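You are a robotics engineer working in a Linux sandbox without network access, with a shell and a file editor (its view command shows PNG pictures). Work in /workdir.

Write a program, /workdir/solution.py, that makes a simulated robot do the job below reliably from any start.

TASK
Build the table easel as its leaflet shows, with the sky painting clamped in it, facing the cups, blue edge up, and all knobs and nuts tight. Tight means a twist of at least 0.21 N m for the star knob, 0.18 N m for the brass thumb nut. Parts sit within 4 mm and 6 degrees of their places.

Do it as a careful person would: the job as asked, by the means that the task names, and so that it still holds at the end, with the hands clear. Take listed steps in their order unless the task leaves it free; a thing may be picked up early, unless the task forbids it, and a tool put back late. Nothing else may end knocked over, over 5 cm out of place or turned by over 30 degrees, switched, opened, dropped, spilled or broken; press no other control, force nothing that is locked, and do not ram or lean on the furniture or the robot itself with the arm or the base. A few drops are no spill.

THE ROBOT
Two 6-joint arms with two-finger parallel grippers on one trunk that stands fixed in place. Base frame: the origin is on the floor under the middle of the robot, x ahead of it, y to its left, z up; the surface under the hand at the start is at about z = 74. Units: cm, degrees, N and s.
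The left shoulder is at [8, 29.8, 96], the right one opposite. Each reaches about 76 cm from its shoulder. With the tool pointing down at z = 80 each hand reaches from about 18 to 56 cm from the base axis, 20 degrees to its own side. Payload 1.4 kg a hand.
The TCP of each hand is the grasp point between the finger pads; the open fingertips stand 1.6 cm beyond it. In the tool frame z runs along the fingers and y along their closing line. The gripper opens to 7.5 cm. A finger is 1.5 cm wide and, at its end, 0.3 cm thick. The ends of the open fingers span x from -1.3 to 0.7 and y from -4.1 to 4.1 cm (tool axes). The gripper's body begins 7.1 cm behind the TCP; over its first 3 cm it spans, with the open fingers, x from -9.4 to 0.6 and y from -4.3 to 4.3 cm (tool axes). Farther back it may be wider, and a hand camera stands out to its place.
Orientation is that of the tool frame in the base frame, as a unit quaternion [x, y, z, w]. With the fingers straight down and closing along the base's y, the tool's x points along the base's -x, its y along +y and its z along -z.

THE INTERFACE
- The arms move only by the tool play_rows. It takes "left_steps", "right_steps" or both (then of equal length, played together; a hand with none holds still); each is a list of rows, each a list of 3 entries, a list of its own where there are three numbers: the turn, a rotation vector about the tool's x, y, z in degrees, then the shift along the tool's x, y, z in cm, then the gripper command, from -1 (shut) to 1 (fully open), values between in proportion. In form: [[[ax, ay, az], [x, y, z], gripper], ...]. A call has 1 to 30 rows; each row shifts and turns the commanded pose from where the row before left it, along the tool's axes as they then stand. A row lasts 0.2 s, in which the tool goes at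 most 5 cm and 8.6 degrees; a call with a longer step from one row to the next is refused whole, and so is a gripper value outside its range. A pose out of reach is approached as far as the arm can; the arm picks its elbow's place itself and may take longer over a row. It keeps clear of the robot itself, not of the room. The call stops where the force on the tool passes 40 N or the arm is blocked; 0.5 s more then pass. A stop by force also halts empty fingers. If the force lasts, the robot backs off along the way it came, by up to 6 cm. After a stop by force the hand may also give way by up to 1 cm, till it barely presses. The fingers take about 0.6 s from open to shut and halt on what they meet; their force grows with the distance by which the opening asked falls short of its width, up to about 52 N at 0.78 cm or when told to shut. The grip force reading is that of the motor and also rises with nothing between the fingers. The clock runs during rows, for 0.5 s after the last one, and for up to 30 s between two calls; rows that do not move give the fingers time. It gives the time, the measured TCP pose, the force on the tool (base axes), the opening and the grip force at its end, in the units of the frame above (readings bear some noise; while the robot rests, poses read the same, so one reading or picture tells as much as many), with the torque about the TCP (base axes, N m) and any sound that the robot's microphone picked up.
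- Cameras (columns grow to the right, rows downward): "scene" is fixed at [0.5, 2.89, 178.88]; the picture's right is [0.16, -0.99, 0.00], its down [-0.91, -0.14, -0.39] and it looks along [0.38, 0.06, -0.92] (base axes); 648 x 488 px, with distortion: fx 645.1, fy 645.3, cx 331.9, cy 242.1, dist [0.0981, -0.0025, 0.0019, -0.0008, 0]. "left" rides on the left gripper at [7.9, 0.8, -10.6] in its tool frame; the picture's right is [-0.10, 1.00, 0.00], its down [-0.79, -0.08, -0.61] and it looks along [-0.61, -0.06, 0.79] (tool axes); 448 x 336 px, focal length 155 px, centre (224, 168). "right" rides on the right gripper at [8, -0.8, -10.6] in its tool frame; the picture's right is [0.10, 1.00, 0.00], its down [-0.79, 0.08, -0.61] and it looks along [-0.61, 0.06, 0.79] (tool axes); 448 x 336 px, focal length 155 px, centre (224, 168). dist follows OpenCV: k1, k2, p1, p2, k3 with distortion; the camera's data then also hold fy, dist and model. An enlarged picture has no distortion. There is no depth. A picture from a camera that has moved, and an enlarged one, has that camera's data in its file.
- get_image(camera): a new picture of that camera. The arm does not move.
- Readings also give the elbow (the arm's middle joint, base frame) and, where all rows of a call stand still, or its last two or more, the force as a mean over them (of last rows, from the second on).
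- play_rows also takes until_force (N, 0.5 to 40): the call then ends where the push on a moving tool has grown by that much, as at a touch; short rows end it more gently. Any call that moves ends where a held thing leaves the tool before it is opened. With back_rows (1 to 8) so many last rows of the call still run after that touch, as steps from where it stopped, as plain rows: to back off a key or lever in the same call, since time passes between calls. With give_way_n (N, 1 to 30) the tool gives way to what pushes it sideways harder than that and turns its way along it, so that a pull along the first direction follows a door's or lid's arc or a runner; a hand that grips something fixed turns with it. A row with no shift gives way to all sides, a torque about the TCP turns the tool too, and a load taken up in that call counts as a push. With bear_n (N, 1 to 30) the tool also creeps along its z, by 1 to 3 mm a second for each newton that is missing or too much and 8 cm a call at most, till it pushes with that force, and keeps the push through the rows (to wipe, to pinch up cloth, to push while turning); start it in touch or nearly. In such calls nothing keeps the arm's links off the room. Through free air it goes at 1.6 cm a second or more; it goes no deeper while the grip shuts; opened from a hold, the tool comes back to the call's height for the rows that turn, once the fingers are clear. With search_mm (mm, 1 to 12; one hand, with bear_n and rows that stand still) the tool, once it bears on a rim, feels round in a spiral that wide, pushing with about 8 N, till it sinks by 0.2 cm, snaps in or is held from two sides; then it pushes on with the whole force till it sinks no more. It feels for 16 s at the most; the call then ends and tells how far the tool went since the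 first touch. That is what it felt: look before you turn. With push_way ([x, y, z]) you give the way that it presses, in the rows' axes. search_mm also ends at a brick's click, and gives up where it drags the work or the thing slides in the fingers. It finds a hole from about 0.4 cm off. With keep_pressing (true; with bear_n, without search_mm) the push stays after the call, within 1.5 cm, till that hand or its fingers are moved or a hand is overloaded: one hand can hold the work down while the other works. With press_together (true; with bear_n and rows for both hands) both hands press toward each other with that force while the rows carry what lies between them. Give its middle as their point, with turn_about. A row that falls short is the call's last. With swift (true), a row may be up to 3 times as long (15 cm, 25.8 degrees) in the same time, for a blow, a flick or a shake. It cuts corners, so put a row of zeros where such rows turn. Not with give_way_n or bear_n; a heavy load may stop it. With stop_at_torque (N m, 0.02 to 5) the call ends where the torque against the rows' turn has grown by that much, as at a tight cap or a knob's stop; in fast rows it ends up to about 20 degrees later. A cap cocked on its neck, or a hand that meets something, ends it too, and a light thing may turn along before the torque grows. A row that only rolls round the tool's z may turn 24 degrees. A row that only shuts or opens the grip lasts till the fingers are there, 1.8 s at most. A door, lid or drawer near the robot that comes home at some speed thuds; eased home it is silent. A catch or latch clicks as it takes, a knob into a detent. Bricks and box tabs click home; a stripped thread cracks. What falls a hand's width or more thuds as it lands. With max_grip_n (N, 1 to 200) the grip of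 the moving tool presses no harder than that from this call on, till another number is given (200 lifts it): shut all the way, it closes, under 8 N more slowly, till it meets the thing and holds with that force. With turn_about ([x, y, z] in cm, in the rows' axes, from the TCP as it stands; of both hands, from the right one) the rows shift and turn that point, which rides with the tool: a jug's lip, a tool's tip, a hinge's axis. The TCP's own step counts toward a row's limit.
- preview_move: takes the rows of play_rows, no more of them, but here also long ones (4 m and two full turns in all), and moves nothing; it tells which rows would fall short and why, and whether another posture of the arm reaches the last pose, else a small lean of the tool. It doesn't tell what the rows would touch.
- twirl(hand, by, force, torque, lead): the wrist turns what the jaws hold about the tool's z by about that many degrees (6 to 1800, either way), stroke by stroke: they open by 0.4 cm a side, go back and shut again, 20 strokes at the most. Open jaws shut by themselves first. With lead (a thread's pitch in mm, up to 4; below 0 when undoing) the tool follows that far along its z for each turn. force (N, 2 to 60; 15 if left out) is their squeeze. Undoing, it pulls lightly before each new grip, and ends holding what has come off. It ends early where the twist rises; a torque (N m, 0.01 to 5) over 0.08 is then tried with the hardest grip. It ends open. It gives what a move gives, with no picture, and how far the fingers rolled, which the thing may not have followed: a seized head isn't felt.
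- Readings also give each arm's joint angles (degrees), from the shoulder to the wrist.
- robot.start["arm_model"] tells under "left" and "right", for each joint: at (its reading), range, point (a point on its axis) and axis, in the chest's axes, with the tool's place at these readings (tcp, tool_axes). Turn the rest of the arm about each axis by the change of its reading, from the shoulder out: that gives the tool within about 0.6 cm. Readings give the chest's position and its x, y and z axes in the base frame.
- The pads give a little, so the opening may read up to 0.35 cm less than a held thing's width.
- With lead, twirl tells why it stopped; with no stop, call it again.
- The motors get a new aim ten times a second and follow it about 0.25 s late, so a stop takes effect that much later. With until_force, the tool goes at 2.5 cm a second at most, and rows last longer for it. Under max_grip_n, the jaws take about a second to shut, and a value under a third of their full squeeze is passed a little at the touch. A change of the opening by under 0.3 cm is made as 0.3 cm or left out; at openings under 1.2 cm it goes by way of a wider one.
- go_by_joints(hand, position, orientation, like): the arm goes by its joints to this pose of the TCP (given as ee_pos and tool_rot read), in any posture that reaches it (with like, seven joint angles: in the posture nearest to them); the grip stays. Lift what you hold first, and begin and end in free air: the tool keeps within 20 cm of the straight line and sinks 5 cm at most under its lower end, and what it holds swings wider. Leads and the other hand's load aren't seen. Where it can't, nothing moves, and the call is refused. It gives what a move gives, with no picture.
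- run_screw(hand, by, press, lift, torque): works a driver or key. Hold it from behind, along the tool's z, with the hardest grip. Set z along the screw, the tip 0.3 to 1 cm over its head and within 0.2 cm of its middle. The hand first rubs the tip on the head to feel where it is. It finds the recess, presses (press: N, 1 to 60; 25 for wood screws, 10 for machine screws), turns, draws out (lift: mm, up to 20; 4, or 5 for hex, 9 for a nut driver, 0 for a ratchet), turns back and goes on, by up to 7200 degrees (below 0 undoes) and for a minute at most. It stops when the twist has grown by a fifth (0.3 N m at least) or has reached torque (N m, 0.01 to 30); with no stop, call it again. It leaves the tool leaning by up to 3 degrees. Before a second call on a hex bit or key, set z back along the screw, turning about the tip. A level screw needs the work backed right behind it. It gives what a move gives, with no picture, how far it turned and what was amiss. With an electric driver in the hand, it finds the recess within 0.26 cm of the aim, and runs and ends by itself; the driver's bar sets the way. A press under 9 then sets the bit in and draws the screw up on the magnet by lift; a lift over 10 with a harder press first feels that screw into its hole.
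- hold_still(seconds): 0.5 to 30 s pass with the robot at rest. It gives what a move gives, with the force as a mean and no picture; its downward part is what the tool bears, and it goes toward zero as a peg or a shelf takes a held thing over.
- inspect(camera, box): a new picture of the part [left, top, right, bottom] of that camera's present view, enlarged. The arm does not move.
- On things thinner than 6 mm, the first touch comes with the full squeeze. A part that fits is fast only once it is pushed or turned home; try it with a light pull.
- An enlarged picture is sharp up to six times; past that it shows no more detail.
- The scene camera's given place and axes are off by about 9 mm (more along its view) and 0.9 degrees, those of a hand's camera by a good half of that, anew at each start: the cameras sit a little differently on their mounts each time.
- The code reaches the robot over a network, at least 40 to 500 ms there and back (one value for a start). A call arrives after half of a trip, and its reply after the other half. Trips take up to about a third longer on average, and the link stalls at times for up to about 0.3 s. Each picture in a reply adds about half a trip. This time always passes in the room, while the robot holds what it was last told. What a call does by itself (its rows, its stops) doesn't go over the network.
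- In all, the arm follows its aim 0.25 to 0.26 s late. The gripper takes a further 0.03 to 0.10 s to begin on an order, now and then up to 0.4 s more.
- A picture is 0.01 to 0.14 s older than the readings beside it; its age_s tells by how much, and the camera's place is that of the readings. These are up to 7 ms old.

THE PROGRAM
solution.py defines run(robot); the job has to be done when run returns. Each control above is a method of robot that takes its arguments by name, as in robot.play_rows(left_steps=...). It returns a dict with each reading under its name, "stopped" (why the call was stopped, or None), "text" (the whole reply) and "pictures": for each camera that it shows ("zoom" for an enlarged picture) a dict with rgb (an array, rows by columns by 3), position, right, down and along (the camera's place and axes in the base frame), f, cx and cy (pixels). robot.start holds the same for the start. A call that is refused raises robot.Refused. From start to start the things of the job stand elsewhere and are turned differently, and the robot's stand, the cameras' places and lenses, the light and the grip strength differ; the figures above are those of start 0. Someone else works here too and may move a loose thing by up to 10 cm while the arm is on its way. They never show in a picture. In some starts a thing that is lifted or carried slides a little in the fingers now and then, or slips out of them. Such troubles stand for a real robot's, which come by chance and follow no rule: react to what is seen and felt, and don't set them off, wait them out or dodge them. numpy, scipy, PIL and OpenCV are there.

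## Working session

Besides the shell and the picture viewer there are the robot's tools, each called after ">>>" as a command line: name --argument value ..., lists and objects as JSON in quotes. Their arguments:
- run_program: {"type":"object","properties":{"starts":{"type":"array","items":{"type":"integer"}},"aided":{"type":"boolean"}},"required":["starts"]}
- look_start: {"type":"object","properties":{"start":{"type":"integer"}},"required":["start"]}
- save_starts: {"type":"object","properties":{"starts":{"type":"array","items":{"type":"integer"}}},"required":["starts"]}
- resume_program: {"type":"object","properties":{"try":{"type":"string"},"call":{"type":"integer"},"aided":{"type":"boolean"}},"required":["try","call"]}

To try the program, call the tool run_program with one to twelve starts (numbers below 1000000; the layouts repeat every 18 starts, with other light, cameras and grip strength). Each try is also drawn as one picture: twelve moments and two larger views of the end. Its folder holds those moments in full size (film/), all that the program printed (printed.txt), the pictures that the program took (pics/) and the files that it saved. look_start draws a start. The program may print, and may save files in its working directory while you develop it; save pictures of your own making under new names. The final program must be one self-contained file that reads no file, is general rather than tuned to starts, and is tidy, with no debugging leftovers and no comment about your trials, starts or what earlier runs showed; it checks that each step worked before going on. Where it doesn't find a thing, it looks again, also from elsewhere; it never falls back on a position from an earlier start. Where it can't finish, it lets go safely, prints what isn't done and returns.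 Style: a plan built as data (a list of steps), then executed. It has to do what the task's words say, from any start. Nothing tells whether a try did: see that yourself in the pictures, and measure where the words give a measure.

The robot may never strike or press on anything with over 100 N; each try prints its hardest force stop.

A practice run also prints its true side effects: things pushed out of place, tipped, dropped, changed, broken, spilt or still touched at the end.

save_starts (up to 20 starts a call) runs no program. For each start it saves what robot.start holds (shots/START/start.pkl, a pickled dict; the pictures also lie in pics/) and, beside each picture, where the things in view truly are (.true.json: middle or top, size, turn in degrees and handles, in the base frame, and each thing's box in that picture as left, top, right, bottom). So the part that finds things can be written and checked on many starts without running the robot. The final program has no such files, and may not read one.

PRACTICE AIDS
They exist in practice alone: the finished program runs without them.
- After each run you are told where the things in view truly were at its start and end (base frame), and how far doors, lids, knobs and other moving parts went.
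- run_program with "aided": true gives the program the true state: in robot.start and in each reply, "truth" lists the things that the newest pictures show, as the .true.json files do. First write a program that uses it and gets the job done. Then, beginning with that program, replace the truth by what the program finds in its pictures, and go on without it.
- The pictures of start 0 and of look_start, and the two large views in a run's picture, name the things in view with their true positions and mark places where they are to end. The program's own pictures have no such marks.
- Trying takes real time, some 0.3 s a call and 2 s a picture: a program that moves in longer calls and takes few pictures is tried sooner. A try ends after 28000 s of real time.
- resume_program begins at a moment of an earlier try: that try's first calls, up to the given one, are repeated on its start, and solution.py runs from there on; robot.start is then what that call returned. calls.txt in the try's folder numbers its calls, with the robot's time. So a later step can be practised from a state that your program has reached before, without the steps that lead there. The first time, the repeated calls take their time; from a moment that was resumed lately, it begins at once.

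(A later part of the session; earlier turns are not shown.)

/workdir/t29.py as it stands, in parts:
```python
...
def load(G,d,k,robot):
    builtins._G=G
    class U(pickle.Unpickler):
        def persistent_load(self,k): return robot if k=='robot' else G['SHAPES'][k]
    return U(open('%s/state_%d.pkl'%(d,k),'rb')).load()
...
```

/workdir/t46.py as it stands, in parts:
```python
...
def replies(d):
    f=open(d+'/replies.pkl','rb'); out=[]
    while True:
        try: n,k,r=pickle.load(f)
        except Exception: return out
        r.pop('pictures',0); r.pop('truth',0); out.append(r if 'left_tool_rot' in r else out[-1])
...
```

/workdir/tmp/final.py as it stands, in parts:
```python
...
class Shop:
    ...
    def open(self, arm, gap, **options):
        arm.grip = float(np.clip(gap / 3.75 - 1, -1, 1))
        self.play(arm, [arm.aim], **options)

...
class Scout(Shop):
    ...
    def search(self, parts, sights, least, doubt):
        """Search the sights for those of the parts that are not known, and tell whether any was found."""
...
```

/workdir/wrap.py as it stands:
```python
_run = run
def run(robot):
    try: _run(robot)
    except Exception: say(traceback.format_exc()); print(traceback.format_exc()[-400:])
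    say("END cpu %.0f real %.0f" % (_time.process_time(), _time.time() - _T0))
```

View /workdir/tmp/m.png

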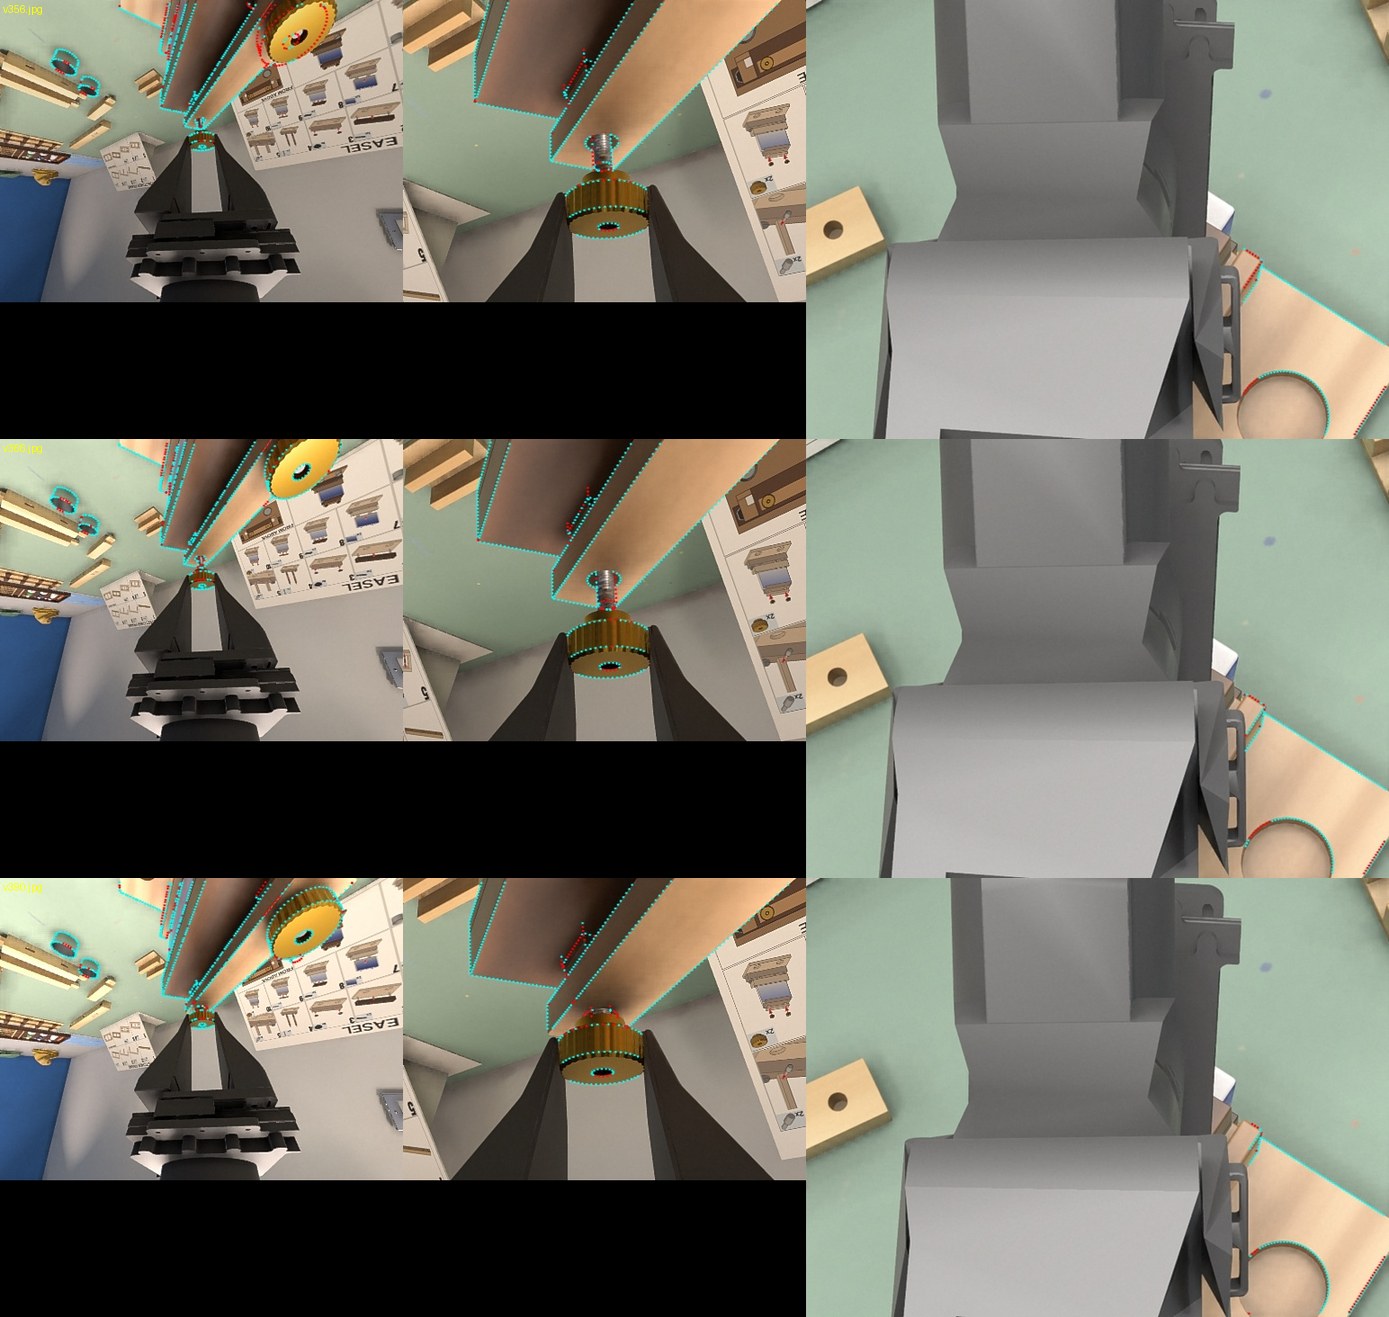

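```bash
cd /workdir; cat > t66.py <<'E'
import pickle, sys, re, glob, numpy as np
from scipy.spatial.transform import Rotation as Ro
np.set_printoptions(precision=2,suppress=True,linewidth=200)
kind=sys.argv[1]; NAME={'nut':'brass thumb nut','knob':'star knob'}[kind]
for d in sorted(sum([glob.glob('runs/%s_*'%r) for r in sys.argv[2:]],[])):
    L=[l.rstrip() for l in open(d+'/log.txt') if '  study' not in l]
    want={}; on=None
    for i,l in enumerate(L):
        if 'STEP' in l: on=re.search(r'mount (\w+) '+kind,l); first=True; watch=False
        if on and ' watch ' in l: watch=True
        if on and ' choose ' in l: side=l.split()[5]
        if on and ' entry ' in l:
            b=[x for x in L[:i] if ' seen ' in x][-1]
            arr=lambda s:[np.array(x.split(),float) for x in re.findall(r'\[([^\]]*)\]',s)]
            nxt=[x for x in L[i:] if ' seen ' in x][0]
            want[int(b.split()[1][1:])]=(on[1],side,arr(b)[0],arr(l)[0],arr(b)[3][2],watch,first,arr(nxt)[0][2]); first=False
    f=open(d+'/replies.pkl','rb'); n=-1; last=None
    while want:
        try: name,k,r=pickle.load(f)
        except EOFError: break
        n+=1
        if 'left_tool_rot' in r: last=r
        if n in want:
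            which,side,seen,trial,yaw,watch,first,post=want.pop(n)
            T=r.get('truth') or last['truth']
            nuts=[np.array(t['centre']) for t in T if t['name']==NAME]
            bar=[t for t in T if t['name']==('head rail' if kind=='nut' else 'foot beam')]
            if not bar: continue
            a=np.radians(yaw); s=1 if which=='right' else -1
            by=np.radians(bar[0]['yaw']); by+=np.pi*(np.cos(by-a)<0)
            stud=np.array(bar[0]['centre'][:2])+s*(5 if kind=='nut' else 10)*np.array([np.cos(by),np.sin(by)])
            nut=max(nuts,key=lambda p:p[2]); R=Ro.from_quat(last[side+'_tool_rot']).as_matrix()
            fw=-R[:2,0]/np.linalg.norm(R[:2,0]); sd=np.array([-fw[1],fw[0]])
            tr=np.array([[np.cos(a),-np.sin(a)],[np.sin(a),np.cos(a)]])@trial
            true=np.array([(nut[:2]-stud)@fw,(nut[:2]-stud)@sd]); bel=seen[:2]+[tr@fw,tr@sd]
            if first or len(sys.argv)<4: print(d[5:],which,side[0],'W' if watch else '-','pitch %2.0f'%np.degrees(np.arccos(-R[2,2])),'true',true,'believed',bel,'err',bel-true,'IN' if post<(.9 if kind=='nut' else 1.05) else 'rim')
E
python t66.py nut 042 043 045 046 2>&1 | cut -c1-140
```

```text
042_start144 left l - pitch 28 true [-0.17 -0.21] believed [-0.23 -0.12] err [-0.06  0.09] IN
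042_start144 right r - pitch 49 true [0.1  0.01] believed [-0.26  0.05] err [-0.36  0.05] IN
042_start152 left l - pitch 37 true [-0.06  0.03] believed [-0.16 -0.04] err [-0.1  -0.07] IN
042_start152 right r - pitch 38 true [-0.04 -0.05] believed [-0.27 -0.02] err [-0.23  0.03] IN
042_start160 left l - pitch 35 true [-0.5  -0.32] believed [-0.25 -0.11] err [0.25 0.21] rim
042_start160 right l - pitch 36 true [ 0.1  -0.04] believed [-0.22  0.01] err [-0.33  0.05] rim
042_start161 left l - pitch 45 true [0.11 0.06] believed [-0.27  0.06] err [-0.39  0.  ] IN
042_start161 right r - pitch 44 true [ 0.19 -0.35] believed [-0.24 -0.08] err [-0.42  0.28] rim
043_start163 left l - pitch 38 true [-0.06 -0.05] believed [-0.18  0.08] err [-0.13  0.13] IN
043_start163 right r - pitch 48 true [-0.01 -0.1 ] believed [-0.13 -0.07] err [-0.12  0.03] IN
043_start171 left l - pitch 35 true [-0.14 -0.06] believed [-0.2  -0.04] err [-0.06  0.02] IN
043_start171 right r - pitch 38 true [-0.03 -0.  ] believed [-0.17  0.04] err [-0.14  0.04] IN
043_start174 left l - pitch 34 true [-0.   -0.05] believed [-0.15 -0.1 ] err [-0.14 -0.06] IN
043_start174 right l - pitch 34 true [0.32 0.08] believed [-0.24  0.13] err [-0.55  0.05] rim
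043_start176 left l - pitch 35 true [0.2  0.01] believed [-0.09  0.07] err [-0.3   0.06] rim
043_start176 right r - pitch 34 true [0.05 0.09] believed [-0.14  0.06] err [-0.19 -0.02] IN
043_start177 left l - pitch 36 true [-0.47 -0.23] believed [-0.44 -0.1 ] err [0.03 0.14] IN
043_start177 right l - pitch 47 true [ 0.18 -0.21] believed [-0.26 -0.11] err [-0.43  0.11] rim
045_start180 left l - pitch 30 true [ 0.11 -0.22] believed [-0.13 -0.07] err [-0.24  0.15] rim
045_start180 right l - pitch 30 true [-0.12 -0.01] believed [-0.2   0.05] err [-0.08  0.05] IN
045_start187 left l - pitch 29 true [-0.24 -0.08] believed [-0.26 -0.08] err [-0.02 -0.01] IN
045_start187 right l - pitch 39 true [-0.17  0.08] believed [-0.19  0.07] err [-0.02 -0.  ] IN
045_start188 left l - pitch 37 true [ 0.07 -0.13] believed [-0.08  0.  ] err [-0.15  0.13] rim
045_start188 right l - pitch 48 true [-0.01  0.09] believed [-0.23  0.03] err [-0.22 -0.06] IN
045_start189 left l - pitch 34 true [-0.05 -0.01] believed [-0.16  0.08] err [-0.12  0.08] IN
045_start189 right r - pitch 35 true [-0.05 -0.14] believed [-0.19  0.02] err [-0.14  0.17] IN
045_start191 left l - pitch 38 true [-0.12 -0.02] believed [-0.24 -0.02] err [-0.12 -0.  ] IN
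045_start191 right l - pitch 48 true [ 0.11 -0.03] believed [-0.12  0.09] err [-0.23  0.12] rim
045_start193 left r - pitch 34 true [-0.03 -0.07] believed [-0.17 -0.09] err [-0.14 -0.02] IN
045_start193 right r - pitch 43 true [-0.18 -0.01] believed [-0.42 -0.03] err [-0.25 -0.01] IN
045_start194 left l - pitch 35 true [-0.16 -0.21] believed [-0.15 -0.17] err [0.01 0.05] IN
045_start194 right r - pitch 34 true [-0.17 -0.14] believed [-0.21 -0.13] err [-0.04  0.01] IN
046_start199 left l - pitch 38 true [0.01 0.03] believed [-0.2   0.09] err [-0.21  0.06] IN
046_start199 right l - pitch 47 true [-0.05  0.06] believed [-0.2   0.01] err [-0.15 -0.05] IN
046_start200 left l - pitch 32 true [-0.28 -0.04] believed [-0.28  0.04] err [0.01 0.09] IN
046_start200 right l - pitch 21 true [ 0.04 -0.17] believed [-0.15  0.01] err [-0.19  0.18] rim
046_start201 left l - pitch 35 true [ 0.09 -0.07] believed [-0.17  0.  ] err [-0.27  0.07] IN
046_start201 right l - pitch 35 true [-0.69  0.08] believed [-0.22  0.1 ] err [0.47 0.02] rim
046_start202 left l - pitch 37 true [-0.12 -0.18] believed [-0.33 -0.17] err [-0.21  0.01] IN
046_start202 right l - pitch 46 true [-0.31  0.09] believed [-0.2  -0.05] err [ 0.11 -0.14] IN
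046_start203 left l - pitch 35 true [-0.24  0.05] believed [-0.19  0.01] err [ 0.05 -0.04] IN
046_start203 right l - pitch 45 true [-0.22 -0.23] believed [-0.32 -0.05] err [-0.09  0.19] IN
046_start204 left l - pitch 32 true [-0.27 -0.12] believed [-0.29 -0.02] err [-0.03  0.1 ] IN
046_start204 right l - pitch 33 true [-0.16 -0.13] believed [-0.18 -0.09] err [-0.02  0.04] IN
046_start208 left l - pitch 33 true [-0.03 -0.1 ] believed [-0.2  -0.01] err [-0.17  0.09] IN
046_start208 right r - pitch 38 true [ 0.11 -0.01] believed [-0.21  0.02] err [-0.32  0.03] IN
046_start209 left l - pitch 38 true [-0.17  0.03] believed [-0.25  0.1 ] err [-0.08  0.07] IN
046_start209 right l - pitch 51 true [ 0.46 -0.06] believed [-0.12  0.08] err [-0.58  0.14] rim
```

```bash
cd /workdir; sed -i 's/if first or len(sys.argv)<4: print/if first or ALL: print/; s/^kind=sys.argv\[1\]/import os; ALL=os.environ.get("ALL"); kind=sys.argv[1]/; s/%s_\*/%s*/' t66.py; ALL=1 python t66.py nut 046_start200 043_start174 046_start209 045_start191 045_start188| cut -c1-140; grep -v study runs/046_start200/log.txt | grep -E "watch|choose nut|STEP (18|20)" | tail -8 | cut -c1-150
```

```text
043_start174 left l - pitch 34 true [-0.   -0.05] believed [-0.15 -0.1 ] err [-0.14 -0.06] IN
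043_start174 right l - pitch 34 true [0.32 0.08] believed [-0.24  0.13] err [-0.55  0.05] rim
043_start174 right l - pitch 34 true [0.37 0.21] believed [-0.2   0.13] err [-0.57 -0.08] rim
043_start174 right l - pitch 34 true [0.32 0.08] believed [-0.17  0.08] err [-0.48 -0.  ] rim
043_start174 right l - pitch 35 true [0.45 0.03] believed [-0.09 -0.02] err [-0.54 -0.04] rim
043_start174 right l - pitch 34 true [0.54 0.07] believed [0.43 0.07] err [-0.11 -0.  ] IN
045_start188 left l - pitch 37 true [ 0.07 -0.13] believed [-0.08  0.  ] err [-0.15  0.13] rim
045_start188 left l - pitch 37 true [-0.11 -0.11] believed [-0.26  0.01] err [-0.15  0.12] IN
045_start188 right l - pitch 48 true [-0.01  0.09] believed [-0.23  0.03] err [-0.22 -0.06] IN
045_start191 left l - pitch 38 true [-0.12 -0.02] believed [-0.24 -0.02] err [-0.12 -0.  ] IN
045_start191 right l - pitch 48 true [ 0.11 -0.03] believed [-0.12  0.09] err [-0.23  0.12] rim
045_start191 right l - pitch 48 true [-0.1  -0.01] believed [-0.18  0.09] err [-0.08  0.1 ] IN
046_start200 left l - pitch 32 true [-0.28 -0.04] believed [-0.28  0.04] err [0.01 0.09] IN
046_start200 right l - pitch 21 true [ 0.04 -0.17] believed [-0.15  0.01] err [-0.19  0.18] rim
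046_start200 right l - pitch 21 true [-0.65  0.03] believed [-0.28  0.06] err [0.38 0.02] rim
046_start200 right l - pitch 21 true [-0.56  0.06] believed [-0.2   0.01] err [ 0.36 -0.05] rim
046_start200 right l - pitch 21 true [-0.5  -0.13] believed [-0.21 -0.12] err [0.29 0.01] rim
046_start200 right l - pitch 21 true [-0.5   0.19] believed [-0.14  0.19] err [ 0.36 -0.  ] rim
046_start200 right l - pitch 22 true [-0.53 -0.03] believed [-0.12 -0.01] err [0.41 0.03] rim
046_start200 right l - pitch 21 true [-0.72 -0.09] believed [-0.35 -0.04] err [0.37 0.05] rim
046_start200 right l - pitch 21 true [-0.59  0.16] believed [-0.34  0.18] err [0.25 0.03] rim
046_start200 right l - pitch 21 true [-0.53 -0.03] believed [-0.27  0.04] err [0.26 0.07] rim
046_start200 right l - pitch 21 true [-0.69 -0.19] believed [-0.1  -0.06] err [0.59 0.13] IN
046_start200 right l - pitch 21 true [-0.52  0.29] believed [-0.23  0.26] err [ 0.29 -0.03] rim
046_start200 right l - pitch 22 true [-0.47 -0.22] believed [-0.13 -0.22] err [0.34 0.01] rim
046_start200 right l - pitch 22 true [-0.59  0.15] believed [-0.26  0.18] err [0.33 0.03] rim
046_start200 right l - pitch 22 true [-0.34  0.03] believed [0.01 0.08] err [0.35 0.05] rim
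046_start200 right l - pitch 22 true [-0.53 -0.04] believed [-0.23 -0.03] err [0.3  0.01] rim
046_start200 right l - pitch 22 true [-0.72 -0.1 ] believed [-0.32 -0.08] err [0.4  0.02] rim
046_start200 right l - pitch 22 true [-0.53 -0.04] believed [-0.21  0.07] err [0.32 0.11] rim
046_start200 right l - pitch 22 true [-0.37  0.12] believed [-0.08  0.16] err [0.29 0.04] rim
046_start200 right l - pitch 21 true [-0.56  0.06] believed [-0.25  0.11] err [0.31 0.05] rim
046_start200 right l - pitch 22 true [-0.34  0.03] believed [0.04 0.03] err [0.38 0.01] rim
046_start200 right l - pitch 22 true [-0.62 -0.07] believed [-0.32 -0.07] err [ 0.3 -0. ] rim
046_start200 right l - pitch 21 true [-0.69  0.12] believed [-0.45  0.16] err [0.23 0.04] rim
046_start200 right l - pitch 21 true [-0.75 -0.01] believed [-0.49 -0.03] err [ 0.26 -0.02] rim
046_start200 right l - pitch 21 true [-0.43 -0.01] believed [-0.16 -0.03] err [ 0.27 -0.02] rim
046_start200 right l - pitch 21 true [-0.47  0.09] believed [-0.18  0.09] err [0.29 0.01] rim
046_start200 right l - pitch 22 true [-0.47 -0.23] believed [-0.13 -0.23] err [0.34 0.  ] rim
046_start200 right l - pitch 21 true [-0.5   0.19] believed [-0.24  0.17] err [ 0.26 -0.01] rim
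046_start200 right l - pitch 21 true [ 0.01 -0.07] believed [0.15 0.02] err [0.14 0.09] rim
046_start200 right l - pitch 21 true [-0.37 -0.2 ] believed [-0.22 -0.15] err [0.15 0.05] rim
046_start200 right l - pitch 21 true [-0.12 -0.01] believed [-0.11 -0.01] err [ 0.01 -0.  ] IN
046_start209 left l - pitch 38 true [-0.17  0.03] believed [-0.25  0.1 ] err [-0.08  0.07] IN
046_start209 right l - pitch 51 true [ 0.46 -0.06] believed [-0.12  0.08] err [-0.58  0.14] rim
046_start209 right l - pitch 51 true [0.29 0.09] believed [-0.33  0.15] err [-0.62  0.06] rim
046_start209 right l - pitch 51 true [ 0.37 -0.1 ] believed [-0.16 -0.02] err [-0.53  0.07] rim
046_start209 right l - pitch 51 true [ 0.14 -0.08] believed [-0.26 -0.03] err [-0.4   0.05] rim
046_start209 right l - pitch 51 true [0.13 0.24] believed [-0.23  0.31] err [-0.36  0.07] IN
1476 #758 STEP 18 mount left nut cpu 210 real 1884
1476 #758 choose nut 0.6 left 1
1513 #783 choose nut 0.6 left 1
1768 #927 STEP 20 mount right nut cpu 231 real 2294
1768 #927 choose nut 4.0 left 0
2082 #1152 choose nut 1.6 left -1
2436 #1402 choose nut 1.7 left -1
2734 #1566 watch 0.91 [30.89 39.68 91.93] [  22.2 -168.6    1.9] [-5.38 14.69 26.76]
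```

```bash
cd /workdir; python t66.py knob 043 045 046 | cut -c1-140 | awk '{print}' | tail -44
```

```text
043_start170 left l - pitch  1 true [-0.13  0.02] believed [-0.03  0.01] err [ 0.1  -0.01] IN
043_start170 right l - pitch 48 true [-0.21  0.12] believed [0.05 0.03] err [ 0.26 -0.09] IN
043_start171 left l - pitch  0 true [-0.23 -0.  ] believed [-0.06  0.05] err [0.17 0.05] IN
043_start171 right r - pitch 32 true [-0.4   0.14] believed [-0.09  0.05] err [ 0.31 -0.09] rim
043_start174 left l - pitch  2 true [ 0.13 -0.09] believed [-0.01  0.  ] err [-0.14  0.09] IN
043_start174 right l - pitch  3 true [ 0.23 -0.15] believed [ 0.06 -0.14] err [-0.17  0.01] IN
043_start175 left r - pitch 31 true [-0.2   0.02] believed [0.   0.07] err [0.2  0.05] IN
043_start175 right r - pitch  3 true [-0.   -0.04] believed [0.   0.02] err [0.   0.06] rim
043_start176 left l - pitch  1 true [0. 0.] believed [-0.03 -0.08] err [-0.03 -0.08] IN
043_start176 right r - pitch 32 true [0.09 0.28] believed [0.1  0.09] err [ 0.01 -0.19] IN
043_start177 left r - pitch 45 true [-0.43 -0.28] believed [-0.13 -0.11] err [0.3  0.17] IN
043_start177 right l - pitch 47 true [-0.44 -0.01] believed [-0.1   0.02] err [0.34 0.03] IN
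045_start180 left l - pitch 43 true [-0.21  0.02] believed [0.06 0.06] err [0.27 0.04] IN
045_start180 right r - pitch  5 true [-0.05 -0.09] believed [-0.05 -0.04] err [-0.    0.05] IN
045_start183 left l - pitch 32 true [-0.1 -0.1] believed [-0.04  0.06] err [0.06 0.16] IN
045_start183 right l - pitch 46 true [-0.12  0.  ] believed [0.15 0.  ] err [ 0.27 -0.  ] IN
045_start187 left l - pitch  6 true [-0.07  0.02] believed [0.  0.1] err [0.07 0.08] IN
045_start187 right l - pitch  8 true [-0.02 -0.02] believed [0.03 0.05] err [0.05 0.07] IN
045_start188 left l - pitch  2 true [ 0.16 -0.13] believed [ 0.08 -0.02] err [-0.08  0.11] IN
045_start188 right l - pitch 48 true [-0.12  0.04] believed [ 0.07 -0.03] err [ 0.19 -0.07] IN
045_start189 left l - pitch  2 true [-0.17  0.04] believed [-0.1   0.03] err [ 0.07 -0.01] IN
045_start189 right r - pitch 32 true [-0.19  0.06] believed [-0.02 -0.07] err [ 0.17 -0.13] IN
045_start191 left l - pitch  5 true [0.   0.12] believed [0.   0.06] err [-0.   -0.06] IN
045_start191 right l - pitch 19 true [-0.13  0.14] believed [-0.05  0.04] err [ 0.08 -0.1 ] IN
045_start193 left r - pitch 32 true [-0.06  0.01] believed [-0.02  0.06] err [0.04 0.05] IN
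045_start193 right r - pitch  2 true [0.08 0.01] believed [0.05 0.  ] err [-0.03 -0.01] IN
045_start194 left l - pitch  2 true [ 0.03 -0.21] believed [ 0.07 -0.11] err [0.04 0.1 ] IN
045_start194 right r - pitch 31 true [-0.16 -0.03] believed [ 0.02 -0.08] err [ 0.18 -0.05] IN
046_start199 left r - pitch 46 true [-0.62  0.24] believed [0.   0.11] err [ 0.62 -0.13] IN
046_start199 right r - pitch 47 true [-0.38  0.16] believed [0.05 0.14] err [ 0.43 -0.02] rim
046_start200 left l - pitch  2 true [ 0.1  -0.03] believed [-0.05 -0.03] err [-0.15 -0.  ] IN
046_start200 right l - pitch 43 true [-0.09 -0.05] believed [ 0.   -0.01] err [0.09 0.04] IN
046_start201 left l - pitch 33 true [-0.2  -0.09] believed [ 0.01 -0.02] err [0.21 0.07] IN
046_start201 right l - pitch 47 true [-0.18 -0.09] believed [ 0.16 -0.06] err [0.34 0.03] IN
046_start202 left r - pitch 43 true [-0.21 -0.03] believed [-0.02 -0.01] err [0.19 0.02] IN
046_start202 right r - pitch 44 true [-0.18 -0.16] believed [ 0.08 -0.09] err [0.26 0.07] IN
046_start203 left l - pitch 17 true [-0.19 -0.16] believed [-0.05 -0.06] err [0.14 0.1 ] IN
046_start203 right r - pitch 37 true [ 0.06 -0.04] believed [0.04 0.  ] err [-0.02  0.04] IN
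046_start204 left l - pitch  1 true [-0.05 -0.01] believed [-0.01  0.05] err [0.04 0.06] IN
046_start204 right l - pitch 15 true [-0.02 -0.01] believed [-0.08 -0.01] err [-0.06  0.  ] IN
046_start208 left r - pitch  3 true [-0.11  0.06] believed [-0.04 -0.08] err [ 0.07 -0.14] IN
046_start208 right r - pitch 35 true [-0.12 -0.16] believed [-0.02  0.04] err [0.1 0.2] IN
046_start209 left l - pitch  4 true [ 0.08 -0.07] believed [-0.02  0.02] err [-0.1   0.09] IN
046_start209 right l - pitch 20 true [-0.03 -0.04] believed [-0.03  0.01] err [0.   0.05] IN
```

```bash
cd /workdir && ls && wc -l src/*.py && cat mk.sh && ls runs | tail -20
```

```text
__pycache__
all21.sh
allfake.sh
bak
bench1.py
bench2.py
bench3.py
dbg.py
dev.py
dimfit.py
dims.py
e1.py
e2.py
e3.py
e4.py
e44.py
e45.py
e46.py
e5.py
e6.py
e7.py
e8.py
ed1.py
ed10.py
ed11.py
ed12.py
ed13.py
ed2.py
ed3.py
ed4.py
ed5.py
ed6.py
ed7.py
ed8.py
ed9.py
ent.py
exp1.py
exp10.py
exp2.py
exp3.py
exp4.py
exp5.py
exp6.py
exp7.py
exp8.py
exp9.py
exp_collect.py
exp_fing.py
exp_plat.py
exp_shape.py
exp_zoom.py
fake.py
fin.py
fuzz.sh
head.txt
lg.sh
mk.sh
mon.sh
mont.py
pics
replay.py
runs
shots
solution.py
src
start0
sub.py
surv.py
t1.py
t10.py
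t11.py
t12.py
t13.py
t14.py
t15.py
t16.py
t17.py
t18.py
t19.py
t2.py
t20.py
t21.py
t22.py
t23.py
t24.py
t25.py
t26.py
t27.py
t28.py
t29.py
t3.py
t30.py
t31.py
t32.py
t33.py
t34.py
t35.py
t36.py
t37.py
t38.py
t39.py
t4.py
t40.py
t41.py
t42.py
t43.py
t44.py
t45.py
t46.py
t47.py
t48.py
t49.py
t5.py
t50.py
t51.py
t52.py
t53.py
t54.py
t55.py
t56.py
t57.py
t58.py
t59.py
t6.py
t60.py
t61.py
t62.py
t63.py
t64.py
t65.py
t66.py
t7.py
t8.py
t9.py
tmp
top.py
tr.py
v004.jpg
v005.jpg
v006.jpg
v007.jpg
v008.jpg
v009.jpg
v010.jpg
wrap.py
   156 src/a_geom.py
   142 src/b_shape.py
    88 src/c_parts.py
   225 src/d_view.py
   178 src/e_arm.py
    77 src/f_plan.py
   188 src/g_find.py
   269 src/h_shop.py
   148 src/i_scout.py
   177 src/j_grasp.py
   353 src/k_carry.py
   482 src/l_build.py
    55 src/z_run.py
  2538 total
#!/bin/bash
cd /workdir; { cat src/[a-y]_*.py dbg.py src/z_run.py; echo; echo "$1"; cat wrap.py; } > solution.py; python -m py_compile solution.py
043_start175
043_start176
043_start177
044_start11
045_start180
045_start183
045_start187
045_start188
045_start189
045_start191
045_start193
045_start194
046_start199
046_start200
046_start201
046_start202
046_start203
046_start204
046_start208
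046_start209
```

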